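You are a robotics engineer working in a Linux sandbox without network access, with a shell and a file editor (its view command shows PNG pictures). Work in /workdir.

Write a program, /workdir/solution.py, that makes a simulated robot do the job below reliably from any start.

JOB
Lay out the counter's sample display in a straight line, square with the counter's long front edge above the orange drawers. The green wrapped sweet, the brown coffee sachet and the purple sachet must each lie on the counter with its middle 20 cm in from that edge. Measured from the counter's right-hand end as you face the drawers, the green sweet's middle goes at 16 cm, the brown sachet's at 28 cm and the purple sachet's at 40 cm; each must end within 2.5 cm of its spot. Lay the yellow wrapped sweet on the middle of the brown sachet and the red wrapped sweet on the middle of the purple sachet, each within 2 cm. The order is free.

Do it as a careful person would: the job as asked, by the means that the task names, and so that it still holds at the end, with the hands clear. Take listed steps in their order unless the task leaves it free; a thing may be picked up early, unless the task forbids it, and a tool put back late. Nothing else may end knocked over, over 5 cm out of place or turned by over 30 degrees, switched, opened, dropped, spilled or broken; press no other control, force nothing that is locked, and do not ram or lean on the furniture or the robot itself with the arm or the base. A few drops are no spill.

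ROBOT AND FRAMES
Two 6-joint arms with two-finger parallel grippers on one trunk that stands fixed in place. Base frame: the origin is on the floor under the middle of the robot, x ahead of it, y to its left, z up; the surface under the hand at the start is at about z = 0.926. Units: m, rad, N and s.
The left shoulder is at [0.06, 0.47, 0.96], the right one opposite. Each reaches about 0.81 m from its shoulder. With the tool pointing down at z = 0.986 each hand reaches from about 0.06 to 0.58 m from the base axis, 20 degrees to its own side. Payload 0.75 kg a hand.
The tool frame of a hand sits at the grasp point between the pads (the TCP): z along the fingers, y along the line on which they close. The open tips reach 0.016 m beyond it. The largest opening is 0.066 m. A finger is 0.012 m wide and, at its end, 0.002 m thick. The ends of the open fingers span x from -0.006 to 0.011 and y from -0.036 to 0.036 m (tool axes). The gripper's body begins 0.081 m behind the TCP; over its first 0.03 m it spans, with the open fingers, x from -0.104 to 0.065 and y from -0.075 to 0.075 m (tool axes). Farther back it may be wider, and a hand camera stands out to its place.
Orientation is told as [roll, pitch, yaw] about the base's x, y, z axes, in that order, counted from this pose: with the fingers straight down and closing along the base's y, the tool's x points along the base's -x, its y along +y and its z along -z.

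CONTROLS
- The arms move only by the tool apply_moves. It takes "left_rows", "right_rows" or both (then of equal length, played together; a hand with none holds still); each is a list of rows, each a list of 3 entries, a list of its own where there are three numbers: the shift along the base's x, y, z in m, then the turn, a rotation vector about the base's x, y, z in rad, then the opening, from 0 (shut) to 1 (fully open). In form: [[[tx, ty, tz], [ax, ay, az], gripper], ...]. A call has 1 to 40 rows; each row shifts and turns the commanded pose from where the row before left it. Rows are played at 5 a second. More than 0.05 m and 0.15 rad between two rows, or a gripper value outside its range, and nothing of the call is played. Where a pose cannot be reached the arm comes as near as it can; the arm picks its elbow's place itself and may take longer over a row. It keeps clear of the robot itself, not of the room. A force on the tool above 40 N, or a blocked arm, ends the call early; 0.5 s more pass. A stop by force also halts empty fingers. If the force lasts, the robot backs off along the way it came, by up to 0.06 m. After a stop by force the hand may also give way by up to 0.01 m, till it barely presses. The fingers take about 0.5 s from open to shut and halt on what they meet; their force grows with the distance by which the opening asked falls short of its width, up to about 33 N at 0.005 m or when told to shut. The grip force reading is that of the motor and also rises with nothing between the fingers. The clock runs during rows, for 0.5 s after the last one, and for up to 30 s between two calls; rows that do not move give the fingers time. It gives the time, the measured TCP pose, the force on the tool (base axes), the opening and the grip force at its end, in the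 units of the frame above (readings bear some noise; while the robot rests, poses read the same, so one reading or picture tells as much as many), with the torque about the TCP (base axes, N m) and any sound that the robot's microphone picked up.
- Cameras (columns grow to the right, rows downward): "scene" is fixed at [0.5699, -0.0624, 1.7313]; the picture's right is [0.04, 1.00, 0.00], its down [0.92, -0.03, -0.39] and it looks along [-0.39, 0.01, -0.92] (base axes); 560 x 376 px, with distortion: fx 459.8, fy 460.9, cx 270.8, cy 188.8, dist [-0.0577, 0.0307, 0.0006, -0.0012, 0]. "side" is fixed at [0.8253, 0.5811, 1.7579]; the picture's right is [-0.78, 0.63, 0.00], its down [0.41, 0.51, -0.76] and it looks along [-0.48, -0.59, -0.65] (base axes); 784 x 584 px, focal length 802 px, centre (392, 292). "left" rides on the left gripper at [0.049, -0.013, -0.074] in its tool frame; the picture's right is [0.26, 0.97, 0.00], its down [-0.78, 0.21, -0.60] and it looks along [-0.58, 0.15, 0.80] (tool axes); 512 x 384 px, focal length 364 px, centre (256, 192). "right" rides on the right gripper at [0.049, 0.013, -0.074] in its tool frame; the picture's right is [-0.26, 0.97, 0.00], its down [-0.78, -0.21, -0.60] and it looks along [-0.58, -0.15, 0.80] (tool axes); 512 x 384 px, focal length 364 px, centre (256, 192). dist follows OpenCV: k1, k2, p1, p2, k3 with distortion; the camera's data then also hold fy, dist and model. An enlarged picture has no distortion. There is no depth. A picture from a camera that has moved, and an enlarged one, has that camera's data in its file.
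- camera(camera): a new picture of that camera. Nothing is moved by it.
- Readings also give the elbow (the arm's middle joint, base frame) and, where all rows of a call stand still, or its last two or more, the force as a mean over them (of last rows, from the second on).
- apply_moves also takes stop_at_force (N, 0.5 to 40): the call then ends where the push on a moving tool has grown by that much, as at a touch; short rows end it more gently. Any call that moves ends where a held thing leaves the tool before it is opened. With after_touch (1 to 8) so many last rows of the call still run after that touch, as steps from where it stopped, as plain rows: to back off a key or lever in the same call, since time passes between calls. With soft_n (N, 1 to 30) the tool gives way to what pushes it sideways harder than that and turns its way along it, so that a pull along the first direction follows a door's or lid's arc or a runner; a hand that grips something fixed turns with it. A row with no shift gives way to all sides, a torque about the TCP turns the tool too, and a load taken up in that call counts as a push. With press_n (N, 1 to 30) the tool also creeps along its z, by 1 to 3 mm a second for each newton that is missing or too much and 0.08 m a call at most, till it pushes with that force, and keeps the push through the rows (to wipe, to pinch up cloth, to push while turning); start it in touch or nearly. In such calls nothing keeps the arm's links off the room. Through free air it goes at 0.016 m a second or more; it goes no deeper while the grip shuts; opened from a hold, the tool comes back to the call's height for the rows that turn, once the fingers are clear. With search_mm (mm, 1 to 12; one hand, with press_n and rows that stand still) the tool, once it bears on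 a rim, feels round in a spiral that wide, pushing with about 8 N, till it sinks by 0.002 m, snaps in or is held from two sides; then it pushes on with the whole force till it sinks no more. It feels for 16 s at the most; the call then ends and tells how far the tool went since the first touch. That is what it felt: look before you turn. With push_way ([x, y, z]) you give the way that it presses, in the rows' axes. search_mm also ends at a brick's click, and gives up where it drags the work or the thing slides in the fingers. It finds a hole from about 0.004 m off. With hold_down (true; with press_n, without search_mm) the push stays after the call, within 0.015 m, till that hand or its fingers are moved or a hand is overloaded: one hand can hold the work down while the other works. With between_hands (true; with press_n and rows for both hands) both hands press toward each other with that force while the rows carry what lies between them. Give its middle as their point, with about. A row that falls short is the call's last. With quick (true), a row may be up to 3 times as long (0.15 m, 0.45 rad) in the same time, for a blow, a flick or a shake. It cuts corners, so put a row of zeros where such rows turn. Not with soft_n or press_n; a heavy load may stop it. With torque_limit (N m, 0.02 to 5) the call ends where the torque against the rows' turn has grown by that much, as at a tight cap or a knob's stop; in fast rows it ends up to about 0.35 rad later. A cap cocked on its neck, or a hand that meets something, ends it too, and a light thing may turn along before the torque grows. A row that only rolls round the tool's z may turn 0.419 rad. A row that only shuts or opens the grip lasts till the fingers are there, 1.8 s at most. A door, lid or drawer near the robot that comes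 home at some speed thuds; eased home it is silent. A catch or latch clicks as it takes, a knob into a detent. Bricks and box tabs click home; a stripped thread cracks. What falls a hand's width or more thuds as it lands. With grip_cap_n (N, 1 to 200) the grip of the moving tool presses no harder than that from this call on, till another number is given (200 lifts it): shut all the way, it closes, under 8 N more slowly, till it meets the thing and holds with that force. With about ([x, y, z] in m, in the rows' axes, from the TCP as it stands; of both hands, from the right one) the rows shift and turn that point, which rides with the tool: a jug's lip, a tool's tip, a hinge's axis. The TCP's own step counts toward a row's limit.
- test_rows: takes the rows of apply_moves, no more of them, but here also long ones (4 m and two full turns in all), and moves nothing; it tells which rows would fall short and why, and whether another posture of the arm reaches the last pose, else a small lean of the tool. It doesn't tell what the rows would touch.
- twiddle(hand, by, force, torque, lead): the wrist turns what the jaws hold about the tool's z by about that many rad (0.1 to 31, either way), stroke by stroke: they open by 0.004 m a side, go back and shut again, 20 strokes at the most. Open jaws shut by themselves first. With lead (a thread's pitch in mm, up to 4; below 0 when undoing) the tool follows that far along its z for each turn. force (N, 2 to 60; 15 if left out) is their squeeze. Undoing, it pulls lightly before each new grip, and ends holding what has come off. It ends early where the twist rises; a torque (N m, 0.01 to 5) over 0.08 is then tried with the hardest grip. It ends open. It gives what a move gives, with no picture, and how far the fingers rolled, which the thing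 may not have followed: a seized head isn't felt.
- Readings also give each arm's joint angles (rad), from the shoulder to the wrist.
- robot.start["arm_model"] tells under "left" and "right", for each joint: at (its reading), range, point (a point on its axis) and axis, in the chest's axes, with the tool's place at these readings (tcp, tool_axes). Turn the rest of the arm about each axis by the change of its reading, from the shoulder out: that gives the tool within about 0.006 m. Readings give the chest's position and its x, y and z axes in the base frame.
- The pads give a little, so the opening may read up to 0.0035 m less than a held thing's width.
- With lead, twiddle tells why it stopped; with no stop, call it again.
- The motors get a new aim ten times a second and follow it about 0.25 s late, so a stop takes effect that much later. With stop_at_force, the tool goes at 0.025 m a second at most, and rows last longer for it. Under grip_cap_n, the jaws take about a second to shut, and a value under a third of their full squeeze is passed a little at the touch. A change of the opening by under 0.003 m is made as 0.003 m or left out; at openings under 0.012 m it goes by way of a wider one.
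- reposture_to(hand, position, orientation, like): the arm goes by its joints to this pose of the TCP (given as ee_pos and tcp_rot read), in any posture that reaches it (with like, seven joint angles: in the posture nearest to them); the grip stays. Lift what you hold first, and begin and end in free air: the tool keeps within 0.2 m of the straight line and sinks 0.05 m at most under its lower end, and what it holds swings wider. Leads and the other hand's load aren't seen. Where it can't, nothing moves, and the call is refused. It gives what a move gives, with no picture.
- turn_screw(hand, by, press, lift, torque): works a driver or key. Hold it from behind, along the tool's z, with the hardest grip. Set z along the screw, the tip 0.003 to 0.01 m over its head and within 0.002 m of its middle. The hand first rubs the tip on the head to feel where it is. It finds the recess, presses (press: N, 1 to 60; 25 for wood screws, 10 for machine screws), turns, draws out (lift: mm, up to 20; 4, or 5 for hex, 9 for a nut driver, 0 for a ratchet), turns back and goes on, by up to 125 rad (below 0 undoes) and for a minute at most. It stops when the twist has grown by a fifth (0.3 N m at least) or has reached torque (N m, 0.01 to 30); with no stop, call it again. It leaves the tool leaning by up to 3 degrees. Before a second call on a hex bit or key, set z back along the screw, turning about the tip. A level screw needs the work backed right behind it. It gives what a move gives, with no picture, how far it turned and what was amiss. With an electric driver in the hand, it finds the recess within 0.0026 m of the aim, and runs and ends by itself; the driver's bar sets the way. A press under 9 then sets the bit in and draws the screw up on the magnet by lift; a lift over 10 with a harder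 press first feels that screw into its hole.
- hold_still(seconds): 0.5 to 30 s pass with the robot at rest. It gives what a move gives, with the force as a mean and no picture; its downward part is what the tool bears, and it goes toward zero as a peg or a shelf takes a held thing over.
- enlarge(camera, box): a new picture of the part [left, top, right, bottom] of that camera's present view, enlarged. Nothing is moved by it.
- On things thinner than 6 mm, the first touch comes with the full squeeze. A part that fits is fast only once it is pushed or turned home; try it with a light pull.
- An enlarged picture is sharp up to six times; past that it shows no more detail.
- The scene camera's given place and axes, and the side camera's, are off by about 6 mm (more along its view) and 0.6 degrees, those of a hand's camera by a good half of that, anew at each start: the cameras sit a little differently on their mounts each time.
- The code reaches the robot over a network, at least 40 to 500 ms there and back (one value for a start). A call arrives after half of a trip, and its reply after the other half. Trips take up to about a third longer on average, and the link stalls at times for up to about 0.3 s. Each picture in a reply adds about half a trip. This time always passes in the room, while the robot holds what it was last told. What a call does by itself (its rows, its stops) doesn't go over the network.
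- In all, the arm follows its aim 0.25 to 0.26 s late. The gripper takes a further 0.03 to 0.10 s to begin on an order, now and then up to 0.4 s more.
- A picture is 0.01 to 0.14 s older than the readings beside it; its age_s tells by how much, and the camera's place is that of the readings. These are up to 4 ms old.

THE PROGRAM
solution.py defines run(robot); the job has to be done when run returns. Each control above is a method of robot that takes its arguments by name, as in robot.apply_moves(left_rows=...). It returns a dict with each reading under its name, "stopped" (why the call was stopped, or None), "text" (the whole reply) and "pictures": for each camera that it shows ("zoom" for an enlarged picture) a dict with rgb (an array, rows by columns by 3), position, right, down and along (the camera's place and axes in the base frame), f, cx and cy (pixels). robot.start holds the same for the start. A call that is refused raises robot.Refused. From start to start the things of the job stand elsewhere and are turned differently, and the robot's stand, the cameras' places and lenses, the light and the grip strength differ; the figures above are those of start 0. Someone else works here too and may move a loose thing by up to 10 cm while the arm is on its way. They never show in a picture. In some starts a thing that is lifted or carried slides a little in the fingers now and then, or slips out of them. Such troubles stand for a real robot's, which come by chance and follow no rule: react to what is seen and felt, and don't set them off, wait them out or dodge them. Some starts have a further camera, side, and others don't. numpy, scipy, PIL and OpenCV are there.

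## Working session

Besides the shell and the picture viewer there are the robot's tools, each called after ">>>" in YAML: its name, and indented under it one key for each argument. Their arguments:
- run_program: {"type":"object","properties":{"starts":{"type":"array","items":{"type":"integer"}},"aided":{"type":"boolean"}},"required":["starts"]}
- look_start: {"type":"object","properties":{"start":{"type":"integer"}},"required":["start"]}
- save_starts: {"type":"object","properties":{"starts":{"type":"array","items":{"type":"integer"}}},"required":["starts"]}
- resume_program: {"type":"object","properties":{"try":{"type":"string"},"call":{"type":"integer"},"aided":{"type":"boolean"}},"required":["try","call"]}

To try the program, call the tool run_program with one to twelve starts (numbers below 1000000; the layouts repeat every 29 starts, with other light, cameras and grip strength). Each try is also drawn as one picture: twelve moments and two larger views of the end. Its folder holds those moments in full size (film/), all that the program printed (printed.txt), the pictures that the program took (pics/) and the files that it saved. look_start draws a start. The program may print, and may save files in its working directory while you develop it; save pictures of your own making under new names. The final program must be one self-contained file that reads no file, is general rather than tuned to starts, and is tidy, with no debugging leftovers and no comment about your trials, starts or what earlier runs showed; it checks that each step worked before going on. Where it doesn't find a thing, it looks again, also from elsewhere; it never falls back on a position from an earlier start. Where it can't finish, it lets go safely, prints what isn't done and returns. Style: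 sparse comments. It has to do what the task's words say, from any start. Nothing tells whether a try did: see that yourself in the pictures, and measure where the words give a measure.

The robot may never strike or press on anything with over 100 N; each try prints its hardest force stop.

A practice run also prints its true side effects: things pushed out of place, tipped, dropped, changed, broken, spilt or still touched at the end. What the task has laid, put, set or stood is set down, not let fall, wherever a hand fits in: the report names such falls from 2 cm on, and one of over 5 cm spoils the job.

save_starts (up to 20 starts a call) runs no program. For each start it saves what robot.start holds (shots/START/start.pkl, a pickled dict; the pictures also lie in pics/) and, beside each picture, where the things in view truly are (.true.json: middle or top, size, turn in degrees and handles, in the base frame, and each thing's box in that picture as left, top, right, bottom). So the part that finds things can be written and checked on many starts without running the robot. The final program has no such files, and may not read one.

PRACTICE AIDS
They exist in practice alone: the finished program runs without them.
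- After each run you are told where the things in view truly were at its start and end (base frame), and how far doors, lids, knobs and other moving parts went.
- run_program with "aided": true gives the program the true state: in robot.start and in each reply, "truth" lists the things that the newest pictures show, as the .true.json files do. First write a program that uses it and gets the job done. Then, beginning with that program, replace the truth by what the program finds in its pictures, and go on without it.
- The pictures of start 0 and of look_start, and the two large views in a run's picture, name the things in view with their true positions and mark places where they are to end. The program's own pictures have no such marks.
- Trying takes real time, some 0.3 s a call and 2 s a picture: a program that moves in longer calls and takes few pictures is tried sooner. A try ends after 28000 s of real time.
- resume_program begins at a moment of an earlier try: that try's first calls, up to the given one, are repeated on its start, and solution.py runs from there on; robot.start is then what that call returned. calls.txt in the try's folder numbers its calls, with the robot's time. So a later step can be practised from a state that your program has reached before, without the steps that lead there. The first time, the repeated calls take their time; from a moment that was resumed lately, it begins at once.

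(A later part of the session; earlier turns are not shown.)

>>> run_program:
  starts: [200,201,202,203,204,205,206,207,208,209,210,211]

```text
start 200: the program ran to its end; ended at 344 s after 178 calls; force stops 0; side effects: none; picture: runs/021_start200/film.png
truly, at the start (base frame, m): coffee sachet middle [0.273, 0.167, 0.93], turned -90.0 degrees; ube powder sachet middle [0.442, 0.252, 0.93], turned -90.0 degrees; wrapped polvoron middle [0.279, -0.143, 0.932], turned -90.0 degrees; wrapped polvoron middle [0.319, -0.094, 0.932], turned -90.0 degrees; wrapped polvoron middle [0.337, -0.238, 0.932], turned -90.0 degrees; calamansi middle [0.577, -0.066, 0.943], turned -137.0 degrees; calamansi middle [0.583, -0.025, 0.943], turned 57.0 degrees; calamansi middle [0.576, 0.035, 0.943], turned -75.0 degrees; calamansi middle [0.595, 0.067, 0.943], turned 105.0 degrees; calamansi middle [0.598, 0.009, 0.943], turned -124.0 degrees; calamansi middle [0.606, 0.098, 0.943], turned 157.0 degrees; calamansi middle [0.616, -0.029, 0.943], turned -139.0 degrees; calamansi middle [0.613, 0.038, 0.943], turned -169.0 degrees; calamansi middle [0.631, -0.059, 0.943], turned -4.0 degrees; calamansi middle [0.633, 0.121, 0.943], turned 60.0 degrees; calamansi middle [0.631, 0.068, 0.943], turned -125.0 degrees
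truly, at the end (base frame, m): coffee sachet middle [0.43, -0.02, 0.93], turned -90.0 degrees; ube powder sachet middle [0.427, 0.102, 0.93], turned -89.0 degrees; wrapped polvoron middle [0.426, -0.139, 0.932], turned -1.0 degrees; wrapped polvoron middle [0.43, -0.019, 0.941], turned -90.0 degrees; wrapped polvoron middle [0.428, 0.101, 0.941], turned 90.0 degrees; halo-halo glass middle [0.58, 0.7, 0.992], turned -90.0 degrees; ice cube middle [0.61, 0.546, 0.953], turned -90.0 degrees; ice cube middle [0.61, 0.514, 0.953], turned -90.0 degrees; ice bowl middle [0.61, 0.53, 0.955], turned -90.0 degrees
Looking again: the purple sachet is not where it was
The display is laid out.

start 201: the program ran to its end; ended at 350 s after 198 calls; force stops 0; side effects: none; picture: runs/021_start201/film.png
truly, at the start (base frame, m): coffee sachet middle [0.398, 0.106, 0.93], turned -90.0 degrees; ube powder sachet middle [0.368, 0.209, 0.93], turned -90.0 degrees; wrapped polvoron middle [0.302, -0.096, 0.932], turned -90.0 degrees; wrapped polvoron middle [0.361, -0.146, 0.932], turned -90.0 degrees; wrapped polvoron middle [0.424, -0.277, 0.932], turned -90.0 degrees; calamansi middle [0.577, -0.116, 0.943], turned -137.0 degrees; calamansi middle [0.583, -0.075, 0.943], turned 57.0 degrees; calamansi middle [0.576, -0.015, 0.943], turned -75.0 degrees; calamansi middle [0.594, 0.017, 0.943], turned 105.0 degrees; calamansi middle [0.598, -0.041, 0.943], turned -124.0 degrees; calamansi middle [0.606, 0.048, 0.943], turned 157.0 degrees; calamansi middle [0.616, -0.079, 0.943], turned -139.0 degrees; calamansi middle [0.631, -0.109, 0.943], turned -4.0 degrees; calamansi middle [0.613, -0.012, 0.943], turned -169.0 degrees; calamansi middle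 [0.633, 0.071, 0.943], turned 60.0 degrees; calamansi middle [0.631, -0.049, 0.943], turned -59.0 degrees
truly, at the end (base frame, m): coffee sachet middle [0.434, -0.068, 0.93], turned -90.0 degrees; ube powder sachet middle [0.432, 0.056, 0.93], turned -90.0 degrees; wrapped polvoron middle [0.428, -0.189, 0.932], turned -1.0 degrees; wrapped polvoron middle [0.436, -0.067, 0.941], turned 89.0 degrees; wrapped polvoron middle [0.433, 0.054, 0.941], turned 90.0 degrees
The display is laid out.

start 202: the program ran to its end; ended at 286 s after 177 calls; force stops 0; side effects: none; picture: runs/021_start202/film.png
truly, at the start (base frame, m): coffee sachet middle [0.273, 0.035, 0.93], turned -90.0 degrees; ube powder sachet middle [0.407, 0.215, 0.93], turned -90.0 degrees; wrapped polvoron middle [0.266, -0.14, 0.932], turned -90.0 degrees; wrapped polvoron middle [0.317, -0.195, 0.932], turned -90.0 degrees; wrapped polvoron middle [0.375, -0.304, 0.932], turned -90.0 degrees; calamansi middle [0.577, -0.116, 0.943], turned -137.0 degrees; calamansi middle [0.583, -0.075, 0.943], turned 57.0 degrees; calamansi middle [0.576, -0.015, 0.943], turned -75.0 degrees; calamansi middle [0.594, 0.017, 0.943], turned 105.0 degrees; calamansi middle [0.631, -0.109, 0.943], turned -4.0 degrees; calamansi middle [0.616, -0.079, 0.943], turned -139.0 degrees; calamansi middle [0.606, 0.048, 0.943], turned 157.0 degrees; calamansi middle [0.598, -0.041, 0.943], turned -124.0 degrees; mango middle [0.67, -0.26, 0.952], turned -10.0 degrees; calamansi middle [0.613, -0.011, 0.943], turned -169.0 degrees; calamansi middle [0.664, -0.124, 0.943], turned 139.0 degrees
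truly, at the end (base frame, m): coffee sachet middle [0.439, -0.073, 0.93], turned -92.0 degrees; ube powder sachet middle [0.433, 0.051, 0.93], turned -90.0 degrees; wrapped polvoron middle [0.429, -0.19, 0.932], turned 1.0 degrees; wrapped polvoron middle [0.436, -0.074, 0.941], turned 1.0 degrees; wrapped polvoron middle [0.434, 0.051, 0.941], turned 90.0 degrees; halo-halo glass middle [0.58, 0.65, 0.992], turned -90.0 degrees; ice cube middle [0.61, 0.497, 0.953], turned -90.0 degrees; ice bowl middle [0.61, 0.48, 0.955], turned -90.0 degrees; ice cube middle [0.61, 0.464, 0.953], turned -90.0 degrees
truly, parts that move: linen drawer slides from 0 (shut) to 370 (open) mm: 0 at the start, 0 to 0 on the way, 0 at the end
The display is laid out.

start 203: the program ran to its end; ended at 300 s after 194 calls; force stops 0; side effects: none; picture: runs/021_start203/film.png
truly, at the start (base frame, m): coffee sachet middle [0.451, 0.072, 0.93], turned -90.0 degrees; halo-halo counter top [0.58, 0.7, 0.926], turned -90.0 degrees; ube powder sachet middle [0.285, 0.128, 0.93], turned -90.0 degrees; wrapped polvoron middle [0.278, 0.025, 0.932], turned -90.0 degrees; wrapped polvoron middle [0.298, -0.082, 0.932], turned -90.0 degrees; wrapped polvoron middle [0.352, -0.188, 0.932], turned -90.0 degrees; halo-halo glass middle [0.58, 0.65, 0.992], turned -90.0 degrees; halo-halo glass middle [0.61, 0.75, 0.992], turned -90.0 degrees; calamansi middle [0.577, -0.116, 0.943], turned -137.0 degrees; calamansi middle [0.583, -0.075, 0.943], turned 57.0 degrees; calamansi middle [0.631, -0.109, 0.943], turned -4.0 degrees; calamansi middle [0.616, -0.079, 0.943], turned -139.0 degrees; calamansi middle [0.576, -0.015, 0.943], turned -75.0 degrees; calamansi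 middle [0.598, -0.041, 0.943], turned -124.0 degrees; ice cube middle [0.61, 0.497, 0.953], turned -90.0 degrees; mango middle [0.67, -0.26, 0.952], turned -10.0 degrees
truly, at the end (base frame, m): coffee sachet middle [0.439, -0.07, 0.93], turned -90.0 degrees; halo-halo counter top [0.58, 0.7, 0.926], turned -90.0 degrees; ube powder sachet middle [0.441, 0.048, 0.93], turned -90.0 degrees; wrapped polvoron middle [0.436, -0.19, 0.932], turned -180.0 degrees; wrapped polvoron middle [0.441, -0.071, 0.941], turned -90.0 degrees; wrapped polvoron middle [0.443, 0.049, 0.941], turned -91.0 degrees; halo-halo glass middle [0.58, 0.65, 0.992], turned -90.0 degrees; ice cube middle [0.61, 0.497, 0.953], turned -90.0 degrees; ice bowl middle [0.61, 0.48, 0.955], turned -90.0 degrees; ice cube middle [0.61, 0.464, 0.953], turned -90.0 degrees; halo-halo glass middle [0.61, 0.75, 0.992], turned -90.0 degrees
The display is laid out.

start 204: the program ran to its end; ended at 297 s after 188 calls; force stops 0; side effects: none; picture: runs/021_start204/film.png
truly, at the start (base frame, m): coffee sachet middle [0.433, 0.123, 0.93], turned -90.0 degrees; ube powder sachet middle [0.292, 0.211, 0.93], turned -90.0 degrees; wrapped polvoron middle [0.361, 0.003, 0.932], turned -90.0 degrees; wrapped polvoron middle [0.353, -0.197, 0.932], turned -90.0 degrees; wrapped polvoron middle [0.36, -0.104, 0.932], turned -90.0 degrees; calamansi middle [0.577, -0.066, 0.943], turned -137.0 degrees; calamansi middle [0.583, -0.025, 0.943], turned 57.0 degrees; calamansi middle [0.576, 0.035, 0.943], turned -75.0 degrees; calamansi middle [0.598, 0.009, 0.943], turned -124.0 degrees; calamansi middle [0.594, 0.067, 0.943], turned 105.0 degrees; calamansi middle [0.616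, -0.029, 0.943], turned -139.0 degrees; calamansi middle [0.606, 0.098, 0.943], turned 157.0 degrees; calamansi middle [0.631, -0.059, 0.943], turned -4.0 degrees; calamansi middle [0.613, 0.039, 0.943], turned -169.0 degrees; calamansi middle [0.631, 0.001, 0.943], turned -59.0 degrees; calamansi middle [0.633, 0.121, 0.943], turned 60.0 degrees
truly, at the end (base frame, m): coffee sachet middle [0.43, -0.021, 0.93], turned -90.0 degrees; ube powder sachet middle [0.426, 0.1, 0.93], turned -90.0 degrees; wrapped polvoron middle [0.429, -0.14, 0.932], turned -179.0 degrees; wrapped polvoron middle [0.43, -0.02, 0.941], turned -89.0 degrees; wrapped polvoron middle [0.425, 0.099, 0.941], turned 91.0 degrees; ice bowl middle [0.61, 0.53, 0.955], turned -90.0 degrees; juice dish middle [0.59, 0.32, 0.937], turned -90.0 degrees
Looking again: stopped in row 24 (right hand): the held thing left the tool; the commanded pose is now the measured one
The display is laid out.

start 205: the program ran to its end; ended at 299 s after 204 calls; force stops 0; side effects: none; picture: runs/021_start205/film.png
truly, at the start (base frame, m): coffee sachet middle [0.294, 0.064, 0.93], turned -90.0 degrees; ube powder sachet middle [0.432, 0.182, 0.93], turned -90.0 degrees; wrapped polvoron middle [0.268, -0.12, 0.932], turned -90.0 degrees; wrapped polvoron middle [0.27, -0.238, 0.932], turned -90.0 degrees; wrapped polvoron middle [0.399, -0.277, 0.932], turned -90.0 degrees; calamansi middle [0.577, -0.116, 0.943], turned -137.0 degrees; calamansi middle [0.583, -0.075, 0.943], turned 57.0 degrees; calamansi middle [0.576, -0.015, 0.943], turned -75.0 degrees; calamansi middle [0.598, -0.041, 0.943], turned -124.0 degrees; calamansi middle [0.616, -0.079, 0.943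], turned -139.0 degrees; calamansi middle [0.594, 0.017, 0.943], turned 105.0 degrees; calamansi middle [0.606, 0.048, 0.943], turned 157.0 degrees; calamansi middle [0.631, -0.109, 0.943], turned -4.0 degrees; calamansi middle [0.613, -0.011, 0.943], turned -169.0 degrees; calamansi middle [0.631, -0.049, 0.943], turned -59.0 degrees; calamansi middle [0.633, 0.071, 0.943], turned 60.0 degrees
truly, at the end (base frame, m): coffee sachet middle [0.432, -0.074, 0.93], turned -89.0 degrees; ube powder sachet middle [0.43, 0.05, 0.93], turned -90.0 degrees; wrapped polvoron middle [0.429, -0.195, 0.932], turned 0.0 degrees; wrapped polvoron middle [0.432, -0.075, 0.941], turned -180.0 degrees; wrapped polvoron middle [0.431, 0.044, 0.941], turned -90.0 degrees; ice cube middle [0.61, 0.497, 0.953], turned -90.0 degrees; ice bowl middle [0.61, 0.48, 0.955], turned -90.0 degrees; ice cube middle [0.61, 0.464, 0.953], turned -90.0 degrees
Looking again: the green sweet is not where it was
The display is laid out.

start 206: the program ran to its end; ended at 293 s after 192 calls; force stops 0; side effects: none; picture: runs/021_start206/film.png
truly, at the start (base frame, m): coffee sachet middle [0.43, 0.129, 0.93], turned -90.0 degrees; halo-halo counter top [0.58, 0.7, 0.926], turned -90.0 degrees; ube powder sachet middle [0.321, 0.175, 0.93], turned -90.0 degrees; wrapped polvoron middle [0.274, 0.014, 0.932], turned -90.0 degrees; wrapped polvoron middle [0.27, -0.171, 0.932], turned -90.0 degrees; wrapped polvoron middle [0.317, -0.3, 0.932], turned -90.0 degrees; halo-halo glass middle [0.58, 0.65, 0.992], turned -90.0 degrees; halo-halo glass middle [0.61, 0.75, 0.992], turned -90.0 degrees; calamansi middle [0.577, -0.116, 0.943], turned -137.0 degrees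; calamansi middle [0.583, -0.075, 0.943], turned 57.0 degrees; calamansi middle [0.576, -0.015, 0.943], turned -75.0 degrees; ice cube middle [0.61, 0.497, 0.953], turned -90.0 degrees; calamansi middle [0.598, -0.041, 0.943], turned -124.0 degrees; calamansi middle [0.616, -0.079, 0.943], turned -139.0 degrees; calamansi middle [0.631, -0.109, 0.943], turned -4.0 degrees; ice bowl middle [0.61, 0.48, 0.955], turned -90.0 degrees
truly, at the end (base frame, m): coffee sachet middle [0.43, -0.072, 0.93], turned -90.0 degrees; ube powder sachet middle [0.429, 0.05, 0.93], turned -89.0 degrees; wrapped polvoron middle [0.427, -0.19, 0.932], turned 1.0 degrees; wrapped polvoron middle [0.43, -0.071, 0.941], turned 90.0 degrees; wrapped polvoron middle [0.435, 0.055, 0.941], turned 92.0 degrees; halo-halo glass middle [0.58, 0.65, 0.992], turned -90.0 degrees; ice cube middle [0.61, 0.497, 0.953], turned -90.0 degrees; ice bowl middle [0.61, 0.48, 0.955], turned -90.0 degrees; ice cube middle [0.61, 0.464, 0.953], turned -90.0 degrees
The display is laid out.

start 207: the program ran to its end; ended at 300 s after 154 calls; force stops 0; side effects: none; picture: runs/021_start207/film.png
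truly, at the start (base frame, m): coffee sachet middle [0.362, 0.038, 0.93], turned -90.0 degrees; ube powder sachet middle [0.281, 0.239, 0.93], turned -90.0 degrees; wrapped polvoron middle [0.254, -0.058, 0.932], turned -90.0 degrees; wrapped polvoron middle [0.253, -0.165, 0.932], turned -90.0 degrees; wrapped polvoron middle [0.317, -0.254, 0.932], turned -90.0 degrees; calamansi middle [0.576, -0.015, 0.943], turned -75.0 degrees; calamansi middle [0.594, 0.017, 0.943], turned 105.0 degrees; calamansi middle [0.577, -0.116, 0.943], turned -137.0 degrees; calamansi middle [0.606, 0.048, 0.943], turned 157.0 degrees; calamansi middle [0.583, -0.075, 0.943], turned 57.0 degrees; calamansi middle [0.598, -0.041, 0.943], turned -124.0 degrees; calamansi middle [0.613, -0.011, 0.943], turned -169.0 degrees; calamansi middle [0.633, 0.071, 0.943], turned 60.0 degrees; calamansi middle [0.631, 0.018, 0.943], turned -125.0 degrees; calamansi middle [0.616, -0.079, 0.943], turned -139.0 degrees; juice dish middle [0.59, 0.27, 0.937], turned -90.0 degrees
truly, at the end (base frame, m): coffee sachet middle [0.426, -0.074, 0.93], turned -89.0 degrees; ube powder sachet middle [0.427, 0.048, 0.93], turned -91.0 degrees; wrapped polvoron middle [0.427, -0.19, 0.932], turned -180.0 degrees; wrapped polvoron middle [0.427, -0.073, 0.941], turned 0.0 degrees; wrapped polvoron middle [0.428, 0.048, 0.941], turned -90.0 degrees; halo-halo glass middle [0.58, 0.65, 0.992], turned -90.0 degrees; ice cube middle [0.61, 0.497, 0.953], turned -90.0 degrees; ice bowl middle [0.61, 0.48, 0.955], turned -90.0 degrees; ice cube middle [0.61, 0.464, 0.953], turned -90.0 degrees
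Looking again: the brown sachet is not where it was
The display is laid out.

start 208: the program ran to its end; ended at 282 s after 183 calls; force stops 0; side effects: none; picture: runs/021_start208/film.png
truly, at the start (base frame, m): coffee sachet middle [0.337, 0.071, 0.93], turned -90.0 degrees; ube powder sachet middle [0.321, 0.259, 0.93], turned -90.0 degrees; wrapped polvoron middle [0.369, -0.036, 0.932], turned -90.0 degrees; wrapped polvoron middle [0.312, -0.05, 0.932], turned -90.0 degrees; wrapped polvoron middle [0.383, -0.165, 0.932], turned -90.0 degrees; calamansi middle [0.627, -0.066, 0.943], turned -137.0 degrees; calamansi middle [0.626, 0.035, 0.943], turned -75.0 degrees; calamansi middle [0.633, -0.025, 0.943], turned 57.0 degrees; calamansi middle [0.645, 0.067, 0.943], turned 105.0 degrees; calamansi middle [0.656, 0.098, 0.943], turned 157.0 degrees; calamansi middle [0.648, 0.009, 0.943], turned -124.0 degrees; calamansi middle [0.663, 0.038, 0.943], turned -169.0 degrees; calamansi middle [0.666, -0.029, 0.943], turned -139.0 degrees; calamansi middle [0.681, -0.059, 0.943], turned -4.0 degrees; calamansi middle [0.683, 0.121, 0.943], turned 60.0 degrees; calamansi middle [0.681, 0.068, 0.943], turned -125.0 degrees
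truly, at the end (base frame, m): coffee sachet middle [0.483, -0.019, 0.93], turned -90.0 degrees; ube powder sachet middle [0.483, 0.103, 0.93], turned -90.0 degrees; wrapped polvoron middle [0.484, -0.139, 0.932], turned -180.0 degrees; wrapped polvoron middle [0.483, -0.019, 0.941], turned -91.0 degrees; wrapped polvoron middle [0.484, 0.109, 0.941], turned 90.0 degrees; ice cube middle [0.66, 0.546, 0.953], turned -90.0 degrees
truly, parts that move: straw drawer slides from 0 (shut) to 370 (open) mm: 0 at the start, 0 to 0 on the way, 0 at the end
Looking again: the brown sachet is not where it was
The display is laid out.

start 209: the program ran to its end; ended at 321 s after 191 calls; force stops 0; side effects: none; picture: runs/021_start209/film.png
truly, at the start (base frame, m): coffee sachet middle [0.401, 0.068, 0.93], turned -90.0 degrees; ube powder sachet middle [0.35, 0.223, 0.93], turned -90.0 degrees; wrapped polvoron middle [0.257, -0.104, 0.932], turned -90.0 degrees; wrapped polvoron middle [0.272, -0.231, 0.932], turned -90.0 degrees; wrapped polvoron middle [0.423, -0.275, 0.932], turned -90.0 degrees; calamansi middle [0.577, -0.116, 0.943], turned -137.0 degrees; calamansi middle [0.576, -0.015, 0.943], turned -75.0 degrees; calamansi middle [0.594, 0.017, 0.943], turned 105.0 degrees; calamansi middle [0.583, -0.075, 0.943], turned 57.0 degrees; calamansi middle [0.606, 0.048, 0.943], turned 157.0 degrees; calamansi middle [0.598, -0.041, 0.943], turned -124.0 degrees; calamansi middle [0.613, -0.011, 0.943], turned -169.0 degrees; calamansi middle [0.616, -0.079, 0.943], turned -139.0 degrees; calamansi middle [0.633, 0.071, 0.943], turned 60.0 degrees; calamansi middle [0.631, 0.018, 0.943], turned -125.0 degrees; calamansi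 middle [0.631, -0.109, 0.943], turned -4.0 degrees
truly, at the end (base frame, m): coffee sachet middle [0.43, -0.068, 0.93], turned -89.0 degrees; ube powder sachet middle [0.43, 0.054, 0.93], turned -90.0 degrees; wrapped polvoron middle [0.427, -0.191, 0.932], turned 0.0 degrees; wrapped polvoron middle [0.429, -0.068, 0.941], turned -180.0 degrees; wrapped polvoron middle [0.426, 0.053, 0.941], turned 91.0 degrees; ice cube middle [0.61, 0.497, 0.953], turned -90.0 degrees; ice bowl middle [0.61, 0.48, 0.955], turned -90.0 degrees; ice cube middle [0.61, 0.464, 0.953], turned -90.0 degrees
The display is laid out.

start 210: the program ran to its end; ended at 302 s after 170 calls; force stops 0; side effects: none; picture: runs/021_start210/film.png
truly, at the start (base frame, m): coffee sachet middle [0.351, 0.015, 0.93], turned -90.0 degrees; halo-halo counter top [0.58, 0.7, 0.926], turned -90.0 degrees; ube powder sachet middle [0.285, 0.173, 0.93], turned -90.0 degrees; wrapped polvoron middle [0.276, -0.042, 0.932], turned -90.0 degrees; wrapped polvoron middle [0.362, -0.179, 0.932], turned -90.0 degrees; wrapped polvoron middle [0.269, -0.298, 0.932], turned -90.0 degrees; calamansi middle [0.576, -0.015, 0.943], turned -75.0 degrees; calamansi middle [0.594, 0.017, 0.943], turned 105.0 degrees; calamansi middle [0.606, 0.048, 0.943], turned 157.0 degrees; calamansi middle [0.577, -0.116, 0.943], turned -137.0 degrees; calamansi middle [0.583, -0.075, 0.943], turned 57.0 degrees; calamansi middle [0.598, -0.041, 0.943], turned -124.0 degrees; calamansi middle [0.613, -0.011, 0.943], turned -169.0 degrees; calamansi middle [0.633, 0.071, 0.943], turned 60.0 degrees; calamansi middle [0.631, 0.018, 0.943], turned -125.0 degrees; calamansi middle [0.616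, -0.079, 0.943], turned -139.0 degrees
truly, at the end (base frame, m): coffee sachet middle [0.432, -0.071, 0.93], turned -89.0 degrees; halo-halo counter top [0.58, 0.7, 0.926], turned -90.0 degrees; ube powder sachet middle [0.429, 0.051, 0.93], turned -89.0 degrees; wrapped polvoron middle [0.43, -0.19, 0.932], turned 0.0 degrees; wrapped polvoron middle [0.433, -0.07, 0.941], turned 1.0 degrees; wrapped polvoron middle [0.429, 0.055, 0.941], turned 90.0 degrees; halo-halo glass middle [0.58, 0.65, 0.992], turned -90.0 degrees; ice cube middle [0.61, 0.497, 0.953], turned -90.0 degrees; ice bowl middle [0.61, 0.48, 0.955], turned -90.0 degrees; ice cube middle [0.61, 0.464, 0.953], turned -90.0 degrees; halo-halo glass middle [0.61, 0.75, 0.992], turned -90.0 degrees
The display is laid out.

start 211: the program ran to its end; ended at 263 s after 169 calls; force stops 0; side effects: none; picture: runs/021_start211/film.png
truly, at the start (base frame, m): coffee sachet middle [0.361, 0.246, 0.93], turned -90.0 degrees; ube powder sachet middle [0.416, 0.35, 0.93], turned -90.0 degrees; wrapped polvoron middle [0.33, 0.022, 0.932], turned -90.0 degrees; wrapped polvoron middle [0.363, -0.101, 0.932], turned -90.0 degrees; wrapped polvoron middle [0.344, -0.207, 0.932], turned -90.0 degrees; calamansi middle [0.576, 0.085, 0.943], turned -75.0 degrees; calamansi middle [0.595, 0.117, 0.943], turned 105.0 degrees; calamansi middle [0.606, 0.148, 0.943], turned 157.0 degrees; calamansi middle [0.598, 0.059, 0.943], turned -124.0 degrees; calamansi middle [0.583, 0.025, 0.943], turned 57.0 degrees; calamansi middle [0.577, -0.016, 0.943], turned -137.0 degrees; calamansi middle [0.613, 0.088, 0.943], turned -169.0 degrees; calamansi middle [0.633, 0.171, 0.943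], turned 60.0 degrees; calamansi middle [0.631, 0.118, 0.943], turned -125.0 degrees; calamansi middle [0.616, 0.021, 0.943], turned -139.0 degrees; calamansi middle [0.631, 0.051, 0.943], turned -59.0 degrees
truly, at the end (base frame, m): coffee sachet middle [0.432, 0.033, 0.93], turned -91.0 degrees; ube powder sachet middle [0.431, 0.15, 0.93], turned -90.0 degrees; wrapped polvoron middle [0.431, -0.091, 0.932], turned 179.0 degrees; wrapped polvoron middle [0.428, 0.032, 0.941], turned -89.0 degrees; wrapped polvoron middle [0.428, 0.149, 0.941], turned 91.0 degrees; ice bowl middle [0.61, 0.58, 0.955], turned -90.0 degrees; juice dish middle [0.59, 0.37, 0.937], turned -90.0 degrees
The display is laid out.
```

View /workdir/runs/021_start204/film.png

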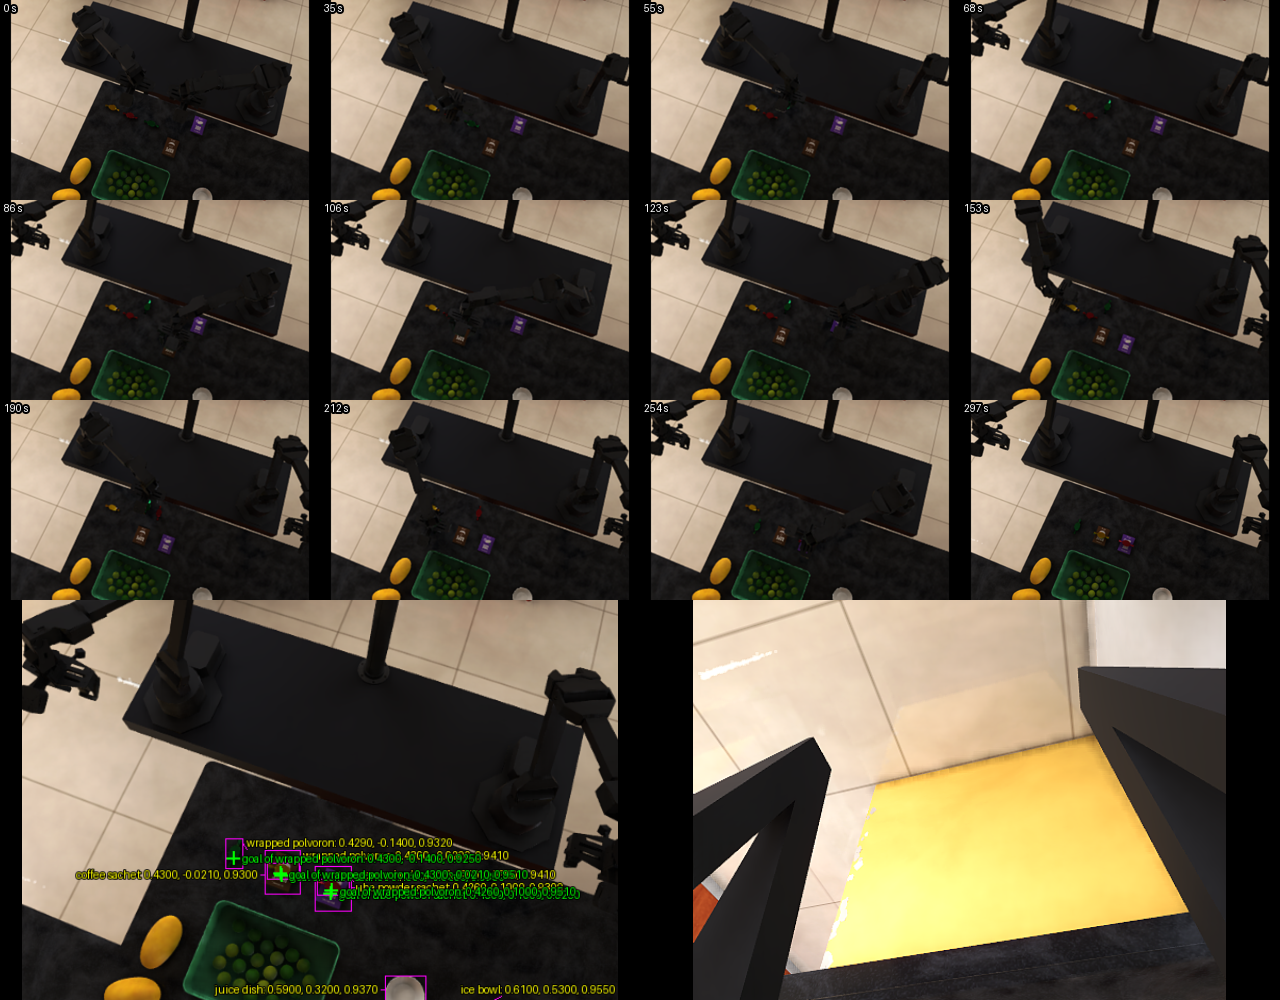

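>>> run_program:
  starts: [212,213,214,215,216,217,218,219,220,221,222,223]

```text
start 212: the program ran to its end; ended at 330 s after 201 calls; force stops 0; side effects: none; picture: runs/022_start212/film.png
truly, at the start (base frame, m): coffee sachet middle [0.426, 0.048, 0.93], turned -90.0 degrees; halo-halo counter top [0.58, 0.7, 0.926], turned -90.0 degrees; ube powder sachet middle [0.268, 0.195, 0.93], turned -90.0 degrees; wrapped polvoron middle [0.264, -0.029, 0.932], turned -90.0 degrees; wrapped polvoron middle [0.328, -0.075, 0.932], turned -90.0 degrees; wrapped polvoron middle [0.475, -0.286, 0.932], turned -90.0 degrees; halo-halo glass middle [0.58, 0.65, 0.992], turned -90.0 degrees; halo-halo glass middle [0.61, 0.75, 0.992], turned -90.0 degrees; calamansi middle [0.577, -0.116, 0.943], turned -137.0 degrees; calamansi middle [0.583, -0.075, 0.943], turned 57.0 degrees; calamansi middle [0.576, -0.015, 0.943], turned -75.0 degrees; calamansi middle [0.598, -0.041, 0.943], turned -124.0 degrees; calamansi middle [0.616, -0.079, 0.943], turned -139.0 degrees; calamansi middle [0.631, -0.109, 0.943], turned -4.0 degrees; ice bowl middle [0.61, 0.48, 0.955], turned -90.0 degrees; calamansi middle [0.594, 0.017, 0.943], turned 105.0 degrees
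truly, at the end (base frame, m): coffee sachet middle [0.434, -0.065, 0.93], turned -90.0 degrees; ube powder sachet middle [0.431, 0.055, 0.93], turned -90.0 degrees; wrapped polvoron middle [0.434, -0.186, 0.932], turned -1.0 degrees; wrapped polvoron middle [0.432, -0.062, 0.941], turned -90.0 degrees; wrapped polvoron middle [0.429, 0.057, 0.941], turned -90.0 degrees; ice bowl middle [0.61, 0.48, 0.955], turned -90.0 degrees
truly, parts that move: straw drawer slides from 0 (shut) to 370 (open) mm: 0 at the start, 0 to 0 on the way, 0 at the end
Looking again: the purple sachet is not where it was
Looking again: stopped in row 9 (left hand): the held thing left the tool; the commanded pose is now the measured one
The display is laid out.

start 213: the program ran to its end; ended at 259 s after 166 calls; force stops 0; side effects: none; picture: runs/022_start213/film.png
truly, at the start (base frame, m): coffee sachet middle [0.339, 0.106, 0.93], turned -90.0 degrees; ube powder sachet middle [0.353, 0.181, 0.93], turned -90.0 degrees; wrapped polvoron middle [0.323, -0.018, 0.932], turned -90.0 degrees; wrapped polvoron middle [0.271, -0.088, 0.932], turned -90.0 degrees; wrapped polvoron middle [0.337, -0.113, 0.932], turned -90.0 degrees; calamansi middle [0.577, -0.066, 0.943], turned -137.0 degrees; calamansi middle [0.583, -0.025, 0.943], turned 57.0 degrees; calamansi middle [0.576, 0.035, 0.943], turned -75.0 degrees; calamansi middle [0.595, 0.067, 0.943], turned 105.0 degrees; calamansi middle [0.606, 0.098, 0.943], turned 157.0 degrees; calamansi middle [0.598, 0.009, 0.943], turned -124.0 degrees; calamansi middle [0.616, -0.029, 0.943], turned -139.0 degrees; calamansi middle [0.613, 0.038, 0.943], turned -169.0 degrees; calamansi middle [0.631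, -0.059, 0.943], turned -4.0 degrees; calamansi middle [0.633, 0.121, 0.943], turned 60.0 degrees; calamansi middle [0.631, 0.068, 0.943], turned -125.0 degrees
truly, at the end (base frame, m): coffee sachet middle [0.432, -0.013, 0.93], turned -90.0 degrees; ube powder sachet middle [0.431, 0.111, 0.93], turned -90.0 degrees; wrapped polvoron middle [0.428, -0.133, 0.932], turned -180.0 degrees; wrapped polvoron middle [0.434, -0.013, 0.941], turned -89.0 degrees; wrapped polvoron middle [0.433, 0.112, 0.941], turned -90.0 degrees; juice dish middle [0.59, 0.32, 0.937], turned -90.0 degrees
The display is laid out.

start 214: the program ran to its end; ended at 310 s after 196 calls; force stops 0; side effects: none; picture: runs/022_start214/film.png
truly, at the start (base frame, m): coffee sachet middle [0.415, 0.052, 0.93], turned -90.0 degrees; halo-halo counter top [0.63, 0.75, 0.926], turned -90.0 degrees; ube powder sachet middle [0.453, 0.221, 0.93], turned -90.0 degrees; wrapped polvoron middle [0.349, -0.038, 0.932], turned -90.0 degrees; wrapped polvoron middle [0.39, -0.14, 0.932], turned -90.0 degrees; wrapped polvoron middle [0.489, -0.218, 0.932], turned -90.0 degrees; calamansi middle [0.627, -0.066, 0.943], turned -137.0 degrees; calamansi middle [0.626, 0.035, 0.943], turned -75.0 degrees; calamansi middle [0.633, -0.025, 0.943], turned 57.0 degrees; calamansi middle [0.645, 0.067, 0.943], turned 105.0 degrees; calamansi middle [0.656, 0.098, 0.943], turned 157.0 degrees; calamansi middle [0.648, 0.009, 0.943], turned -124.0 degrees; calamansi middle [0.663, 0.038, 0.943], turned -169.0 degrees; calamansi middle [0.666, -0.029, 0.943], turned -139.0 degrees; calamansi middle [0.683, 0.121, 0.943], turned 60.0 degrees; calamansi middle [0.681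, 0.068, 0.943], turned -125.0 degrees
truly, at the end (base frame, m): coffee sachet middle [0.476, -0.024, 0.93], turned -90.0 degrees; halo-halo counter top [0.63, 0.75, 0.926], turned -90.0 degrees; ube powder sachet middle [0.479, 0.093, 0.93], turned -90.0 degrees; wrapped polvoron middle [0.475, -0.146, 0.932], turned -180.0 degrees; wrapped polvoron middle [0.475, -0.023, 0.941], turned -90.0 degrees; wrapped polvoron middle [0.472, 0.092, 0.941], turned 88.0 degrees; halo-halo glass middle [0.63, 0.7, 0.992], turned -90.0 degrees
The display is laid out.

start 215: the program ran to its end; ended at 693 s after 333 calls; force stops 0; side effects: none; picture: runs/022_start215/film.png
truly, at the start (base frame, m): coffee sachet middle [0.349, 0.0, 0.93], turned -90.0 degrees; ube powder sachet middle [0.393, 0.122, 0.93], turned -90.0 degrees; wrapped polvoron middle [0.361, -0.178, 0.932], turned -90.0 degrees; wrapped polvoron middle [0.279, -0.166, 0.932], turned -90.0 degrees; wrapped polvoron middle [0.469, -0.301, 0.932], turned -90.0 degrees; calamansi middle [0.576, -0.015, 0.943], turned -75.0 degrees; calamansi middle [0.594, 0.017, 0.943], turned 105.0 degrees; calamansi middle [0.583, -0.075, 0.943], turned 57.0 degrees; calamansi middle [0.577, -0.116, 0.943], turned -137.0 degrees; calamansi middle [0.606, 0.048, 0.943], turned 157.0 degrees; calamansi middle [0.598, -0.041, 0.943], turned -124.0 degrees; calamansi middle [0.613, -0.011, 0.943], turned -169.0 degrees; calamansi middle [0.631, 0.018, 0.943], turned -125.0 degrees; calamansi middle [0.616, -0.079, 0.943], turned -139.0 degrees; calamansi middle [0.633, 0.071, 0.943], turned 60.0 degrees; calamansi middle [0.631, -0.049, 0.943], turned -59.0 degrees
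truly, at the end (base frame, m): coffee sachet middle [0.43, -0.065, 0.93], turned -89.0 degrees; ube powder sachet middle [0.43, 0.057, 0.93], turned -90.0 degrees; wrapped polvoron middle [0.432, -0.188, 0.932], turned 0.0 degrees; wrapped polvoron middle [0.279, -0.166, 0.932], turned -90.0 degrees; wrapped polvoron middle [0.435, 0.058, 0.941], turned -88.0 degrees
truly, parts that move: linen drawer slides from 0 (shut) to 370 (open) mm: 0 at the start, 0 to 0 on the way, 0 at the end
Looking again: the brown sachet is not where it was
Looking again: stopped in row 12 (right hand): the held thing left the tool; the commanded pose is now the measured one
Looking again: the yellow sweet is not where it was
Looking again: the fingers did not close on the yellow sweet
Looking again: the fingers did not close on the yellow sweet
Looking again: the fingers did not close on the yellow sweet
Looking again: the fingers did not close on the yellow sweet
Looking again: the fingers did not close on the yellow sweet
Looking again: the fingers did not close on the yellow sweet
Looking again: the fingers did not close on the yellow sweet
Looking again: the fingers did not close on the yellow sweet
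Looking again: the fingers did not close on the yellow sweet
Not done: yellow sweet

start 216: the program ran to its end; ended at 304 s after 195 calls; force stops 0; side effects: none; picture: runs/022_start216/film.png
truly, at the start (base frame, m): coffee sachet middle [0.476, 0.107, 0.93], turned -90.0 degrees; ube powder sachet middle [0.374, 0.278, 0.93], turned -90.0 degrees; wrapped polvoron middle [0.417, -0.172, 0.932], turned -90.0 degrees; wrapped polvoron middle [0.322, -0.07, 0.932], turned -90.0 degrees; wrapped polvoron middle [0.374, -0.185, 0.932], turned -90.0 degrees; juice dish middle [0.64, 0.27, 0.937], turned -90.0 degrees; calamansi middle [0.627, -0.116, 0.943], turned -137.0 degrees; calamansi middle [0.626, -0.015, 0.943], turned -75.0 degrees; calamansi middle [0.633, -0.075, 0.943], turned 57.0 degrees; calamansi middle [0.644, 0.017, 0.943], turned 105.0 degrees; calamansi middle [0.656, 0.048, 0.943], turned 157.0 degrees; calamansi middle [0.648, -0.041, 0.943], turned -124.0 degrees; calamansi middle [0.683, 0.071, 0.943], turned 60.0 degrees; calamansi middle [0.663, -0.011, 0.943], turned -169.0 degrees; calamansi middle [0.666, -0.079, 0.943], turned -139.0 degrees; calamansi middle [0.681, 0.018, 0.943], turned -125.0 degrees
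truly, at the end (base frame, m): coffee sachet middle [0.482, -0.067, 0.93], turned -90.0 degrees; ube powder sachet middle [0.478, 0.054, 0.93], turned -90.0 degrees; wrapped polvoron middle [0.479, -0.19, 0.932], turned 0.0 degrees; wrapped polvoron middle [0.484, -0.068, 0.941], turned 180.0 degrees; wrapped polvoron middle [0.475, 0.053, 0.941], turned -91.0 degrees
The display is laid out.

start 217: the program ran to its end; ended at 258 s after 168 calls; force stops 0; side effects: none; picture: runs/022_start217/film.png
truly, at the start (base frame, m): coffee sachet middle [0.284, 0.118, 0.93], turned -90.0 degrees; ube powder sachet middle [0.433, 0.241, 0.93], turned -90.0 degrees; wrapped polvoron middle [0.303, -0.141, 0.932], turned -90.0 degrees; wrapped polvoron middle [0.261, -0.051, 0.932], turned -90.0 degrees; wrapped polvoron middle [0.326, -0.253, 0.932], turned -90.0 degrees; calamansi middle [0.577, -0.116, 0.943], turned -137.0 degrees; calamansi middle [0.583, -0.075, 0.943], turned 57.0 degrees; calamansi middle [0.576, -0.015, 0.943], turned -75.0 degrees; calamansi middle [0.594, 0.017, 0.943], turned 105.0 degrees; calamansi middle [0.598, -0.041, 0.943], turned -124.0 degrees; calamansi middle [0.606, 0.048, 0.943], turned 157.0 degrees; calamansi middle [0.616, -0.079, 0.943], turned -139.0 degrees; juice dish middle [0.59, 0.27, 0.937], turned -90.0 degrees; calamansi middle [0.613, -0.011, 0.943], turned -169.0 degrees; calamansi middle [0.631, -0.109, 0.943], turned -4.0 degrees; calamansi middle [0.633, 0.071, 0.943], turned 60.0 degrees
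truly, at the end (base frame, m): coffee sachet middle [0.43, -0.065, 0.93], turned -88.0 degrees; ube powder sachet middle [0.426, 0.054, 0.93], turned -90.0 degrees; wrapped polvoron middle [0.427, -0.186, 0.932], turned 0.0 degrees; wrapped polvoron middle [0.425, -0.066, 0.941], turned 90.0 degrees; wrapped polvoron middle [0.427, 0.057, 0.941], turned -88.0 degrees
The display is laid out.

start 218: the program ran to its end; ended at 356 s after 197 calls; force stops 0; side effects: none; picture: runs/022_start218/film.png
truly, at the start (base frame, m): coffee sachet middle [0.352, 0.028, 0.93], turned -90.0 degrees; halo-halo counter top [0.58, 0.7, 0.926], turned -90.0 degrees; ube powder sachet middle [0.409, 0.233, 0.93], turned -90.0 degrees; wrapped polvoron middle [0.331, -0.172, 0.932], turned -90.0 degrees; wrapped polvoron middle [0.356, -0.049, 0.932], turned -90.0 degrees; wrapped polvoron middle [0.261, -0.197, 0.932], turned -90.0 degrees; calamansi middle [0.577, -0.116, 0.943], turned -137.0 degrees; calamansi middle [0.576, -0.015, 0.943], turned -75.0 degrees; calamansi middle [0.594, 0.017, 0.943], turned 105.0 degrees; calamansi middle [0.583, -0.075, 0.943], turned 57.0 degrees; calamansi middle [0.606, 0.048, 0.943], turned 157.0 degrees; calamansi middle [0.598, -0.041, 0.943], turned -124.0 degrees; calamansi middle [0.613, -0.011, 0.943], turned -169.0 degrees; calamansi middle [0.633, 0.071, 0.943], turned 60.0 degrees; calamansi middle [0.631, 0.018, 0.943], turned -125.0 degrees; calamansi middle [0.616, -0.079, 0.943], turned -139.0 degrees
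truly, at the end (base frame, m): coffee sachet middle [0.436, -0.068, 0.93], turned -90.0 degrees; halo-halo counter top [0.58, 0.7, 0.926], turned -90.0 degrees; ube powder sachet middle [0.428, 0.054, 0.93], turned -90.0 degrees; wrapped polvoron middle [0.432, -0.191, 0.932], turned 0.0 degrees; wrapped polvoron middle [0.44, -0.067, 0.941], turned 88.0 degrees; wrapped polvoron middle [0.425, 0.053, 0.941], turned -90.0 degrees; halo-halo glass middle [0.58, 0.65, 0.992], turned -90.0 degrees; ice bowl middle [0.61, 0.48, 0.955], turned -90.0 degrees; halo-halo glass middle [0.61, 0.75, 0.992], turned -90.0 degrees
truly, parts that move: linen drawer slides from 0 (shut) to 370 (open) mm: 0 at the start, 0 to 0 on the way, 0 at the end; straw drawer slides from 0 (shut) to 370 (open) mm: 0 at the start, 0 to 0 on the way, 0 at the end
Looking again: the yellow sweet is not where it was
The display is laid out.

start 219: the program ran to its end; ended at 385 s after 254 calls; force stops 0; side effects: none; picture: runs/022_start219/film.png
truly, at the start (base frame, m): coffee sachet middle [0.373, 0.066, 0.93], turned -90.0 degrees; ube powder sachet middle [0.396, 0.234, 0.93], turned -90.0 degrees; wrapped polvoron middle [0.296, -0.086, 0.932], turned -90.0 degrees; wrapped polvoron middle [0.364, -0.12, 0.932], turned -90.0 degrees; wrapped polvoron middle [0.285, -0.255, 0.932], turned -90.0 degrees; calamansi middle [0.577, -0.116, 0.943], turned -137.0 degrees; calamansi middle [0.576, -0.015, 0.943], turned -75.0 degrees; calamansi middle [0.583, -0.075, 0.943], turned 57.0 degrees; calamansi middle [0.594, 0.017, 0.943], turned 105.0 degrees; calamansi middle [0.606, 0.048, 0.943], turned 157.0 degrees; calamansi middle [0.598, -0.041, 0.943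], turned -124.0 degrees; calamansi middle [0.616, -0.079, 0.943], turned -139.0 degrees; calamansi middle [0.613, -0.012, 0.943], turned -169.0 degrees; calamansi middle [0.631, -0.109, 0.943], turned -4.0 degrees; calamansi middle [0.633, 0.071, 0.943], turned 60.0 degrees; calamansi middle [0.631, 0.018, 0.943], turned -125.0 degrees
truly, at the end (base frame, m): coffee sachet middle [0.432, -0.072, 0.93], turned -90.0 degrees; ube powder sachet middle [0.433, 0.05, 0.93], turned -90.0 degrees; wrapped polvoron middle [0.43, -0.191, 0.932], turned 0.0 degrees; wrapped polvoron middle [0.431, -0.072, 0.941], turned -1.0 degrees; wrapped polvoron middle [0.432, 0.054, 0.941], turned 90.0 degrees; ice cube middle [0.61, 0.496, 0.953], turned -90.0 degrees; ice bowl middle [0.61, 0.48, 0.955], turned -90.0 degrees; ice cube middle [0.61, 0.464, 0.953], turned -90.0 degrees
Looking again: the yellow sweet is not where it was
The display is laid out.

start 220: the program ran to its end; ended at 291 s after 173 calls; force stops 2, the hardest at 40 N; side effects: none; picture: runs/022_start220/film.png
truly, at the start (base frame, m): coffee sachet middle [0.404, 0.107, 0.93], turned -90.0 degrees; ube powder sachet middle [0.323, 0.182, 0.93], turned -90.0 degrees; wrapped polvoron middle [0.304, 0.051, 0.932], turned -90.0 degrees; wrapped polvoron middle [0.27, -0.116, 0.932], turned -90.0 degrees; wrapped polvoron middle [0.353, -0.207, 0.932], turned -90.0 degrees; calamansi middle [0.577, -0.116, 0.943], turned -137.0 degrees; calamansi middle [0.583, -0.075, 0.943], turned 57.0 degrees; calamansi middle [0.576, -0.015, 0.943], turned -75.0 degrees; calamansi middle [0.594, 0.017, 0.943], turned 105.0 degrees; calamansi middle [0.598, -0.041, 0.943],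 turned -124.0 degrees; calamansi middle [0.606, 0.048, 0.943], turned 157.0 degrees; calamansi middle [0.616, -0.079, 0.943], turned -139.0 degrees; calamansi middle [0.613, -0.012, 0.943], turned -169.0 degrees; calamansi middle [0.633, 0.071, 0.943], turned 60.0 degrees; calamansi middle [0.631, -0.109, 0.943], turned -4.0 degrees; calamansi middle [0.631, 0.018, 0.943], turned -125.0 degrees
truly, at the end (base frame, m): coffee sachet middle [0.43, -0.063, 0.93], turned -90.0 degrees; ube powder sachet middle [0.432, 0.055, 0.93], turned -90.0 degrees; wrapped polvoron middle [0.431, -0.187, 0.932], turned -179.0 degrees; wrapped polvoron middle [0.428, -0.065, 0.941], turned 90.0 degrees; wrapped polvoron middle [0.431, 0.055, 0.941], turned -89.0 degrees; ice bowl middle [0.61, 0.48, 0.955], turned -90.0 degrees
Looking again: stopped in row 3 (left hand): the force on the tool passed its limit at 40 N (the readings are from after the stop); the commanded pose is now the measured one
The display is laid out.

start 221: the program ran to its end; ended at 395 s after 233 calls; force stops 0; side effects: none; picture: runs/022_start221/film.png
truly, at the start (base frame, m): coffee sachet middle [0.352, 0.114, 0.93], turned -90.0 degrees; ube powder sachet middle [0.467, 0.3, 0.93], turned -90.0 degrees; wrapped polvoron middle [0.405, -0.133, 0.932], turned -90.0 degrees; wrapped polvoron middle [0.311, -0.145, 0.932], turned -90.0 degrees; wrapped polvoron middle [0.487, -0.241, 0.932], turned -90.0 degrees; calamansi middle [0.627, -0.066, 0.943], turned -137.0 degrees; calamansi middle [0.633, -0.025, 0.943], turned 57.0 degrees; calamansi middle [0.626, 0.035, 0.943], turned -75.0 degrees; calamansi middle [0.645, 0.067, 0.943], turned 105.0 degrees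; calamansi middle [0.656, 0.098, 0.943], turned 157.0 degrees; calamansi middle [0.648, 0.009, 0.943], turned -124.0 degrees; calamansi middle [0.666, -0.029, 0.943], turned -139.0 degrees; calamansi middle [0.663, 0.038, 0.943], turned -169.0 degrees; calamansi middle [0.681, -0.059, 0.943], turned -4.0 degrees; calamansi middle [0.681, 0.068, 0.943], turned -125.0 degrees; calamansi middle [0.683, 0.121, 0.943], turned 60.0 degrees
truly, at the end (base frame, m): coffee sachet middle [0.476, -0.024, 0.93], turned -89.0 degrees; ube powder sachet middle [0.476, 0.098, 0.93], turned -90.0 degrees; wrapped polvoron middle [0.475, -0.145, 0.932], turned -180.0 degrees; wrapped polvoron middle [0.476, -0.024, 0.941], turned 90.0 degrees; wrapped polvoron middle [0.477, 0.098, 0.941], turned -180.0 degrees; halo-halo glass middle [0.63, 0.7, 0.992], turned -90.0 degrees; ice cube middle [0.66, 0.546, 0.953], turned -90.0 degrees; ice cube middle [0.66, 0.514, 0.953], turned -90.0 degrees; ice bowl middle [0.66, 0.53, 0.955], turned -90.0 degrees
truly, parts that move: linen drawer slides from 0 (shut) to 370 (open) mm: 0 at the start, 0 to 0 on the way, 0 at the end
Looking again: the brown sachet is not where it was
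The display is laid out.

start 222: the program ran to its end; ended at 262 s after 171 calls; force stops 0; side effects: none; picture: runs/022_start222/film.png
truly, at the start (base frame, m): coffee sachet middle [0.417, 0.098, 0.93], turned -90.0 degrees; halo-halo counter top [0.58, 0.75, 0.926], turned -90.0 degrees; ube powder sachet middle [0.276, 0.192, 0.93], turned -90.0 degrees; wrapped polvoron middle [0.338, -0.039, 0.932], turned -90.0 degrees; wrapped polvoron middle [0.278, -0.173, 0.932], turned -90.0 degrees; wrapped polvoron middle [0.394, -0.249, 0.932], turned -90.0 degrees; calamansi middle [0.577, -0.066, 0.943], turned -137.0 degrees; calamansi middle [0.576, 0.035, 0.943], turned -75.0 degrees; calamansi middle [0.583, -0.025, 0.943], turned 57.0 degrees; calamansi middle [0.595, 0.067, 0.943], turned 105.0 degrees; calamansi middle [0.606, 0.098, 0.943], turned 157.0 degrees; calamansi middle [0.598, 0.009, 0.943], turned -124.0 degrees; calamansi middle [0.616, -0.029, 0.943], turned -139.0 degrees; calamansi middle [0.631, -0.059, 0.943], turned -4.0 degrees; calamansi middle [0.613, 0.038, 0.943], turned -169.0 degrees; mango middle [0.67, -0.21, 0.952], turned -10.0 degrees
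truly, at the end (base frame, m): coffee sachet middle [0.426, -0.024, 0.93], turned -89.0 degrees; halo-halo counter top [0.58, 0.75, 0.926], turned -90.0 degrees; ube powder sachet middle [0.417, 0.097, 0.93], turned -90.0 degrees; wrapped polvoron middle [0.424, -0.144, 0.932], turned 0.0 degrees; wrapped polvoron middle [0.424, -0.025, 0.941], turned 89.0 degrees; wrapped polvoron middle [0.419, 0.098, 0.941], turned 89.0 degrees; halo-halo glass middle [0.58, 0.7, 0.992], turned -90.0 degrees; ice cube middle [0.61, 0.546, 0.953], turned -90.0 degrees; ice bowl middle [0.61, 0.53, 0.955], turned -90.0 degrees; ice cube middle [0.61, 0.514, 0.953], turned -90.0 degrees; halo-halo glass middle [0.61, 0.8, 0.992], turned -90.0 degrees
The display is laid out.

start 223: the program ran to its end; ended at 266 s after 171 calls; force stops 0; side effects: none; picture: runs/022_start223/film.png
truly, at the start (base frame, m): coffee sachet middle [0.357, 0.153, 0.93], turned -90.0 degrees; halo-halo counter top [0.63, 0.75, 0.926], turned -90.0 degrees; ube powder sachet middle [0.354, 0.307, 0.93], turned -90.0 degrees; wrapped polvoron middle [0.308, -0.024, 0.932], turned -90.0 degrees; wrapped polvoron middle [0.351, -0.051, 0.932], turned -90.0 degrees; wrapped polvoron middle [0.492, -0.26, 0.932], turned -90.0 degrees; calamansi middle [0.627, -0.066, 0.943], turned -137.0 degrees; calamansi middle [0.626, 0.035, 0.943], turned -75.0 degrees; calamansi middle [0.645, 0.067, 0.943], turned 105.0 degrees; calamansi middle [0.633, -0.025, 0.943], turned 57.0 degrees; calamansi middle [0.656, 0.098, 0.943], turned 157.0 degrees; juice dish middle [0.64, 0.32, 0.937], turned -90.0 degrees; calamansi middle [0.648, 0.009, 0.943], turned -124.0 degrees; calamansi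 middle [0.663, 0.038, 0.943], turned -169.0 degrees; calamansi middle [0.683, 0.121, 0.943], turned 60.0 degrees; calamansi middle [0.666, -0.029, 0.943], turned -139.0 degrees
truly, at the end (base frame, m): coffee sachet middle [0.477, -0.024, 0.93], turned -90.0 degrees; halo-halo counter top [0.63, 0.75, 0.926], turned -90.0 degrees; ube powder sachet middle [0.474, 0.097, 0.93], turned -90.0 degrees; wrapped polvoron middle [0.477, -0.143, 0.932], turned -180.0 degrees; wrapped polvoron middle [0.478, -0.023, 0.941], turned -90.0 degrees; wrapped polvoron middle [0.475, 0.097, 0.941], turned -179.0 degrees; halo-halo glass middle [0.63, 0.7, 0.992], turned -90.0 degrees; ice cube middle [0.66, 0.546, 0.953], turned -90.0 degrees; ice cube middle [0.66, 0.514, 0.953], turned -90.0 degrees; ice bowl middle [0.66, 0.53, 0.955], turned -90.0 degrees
The display is laid out.
```

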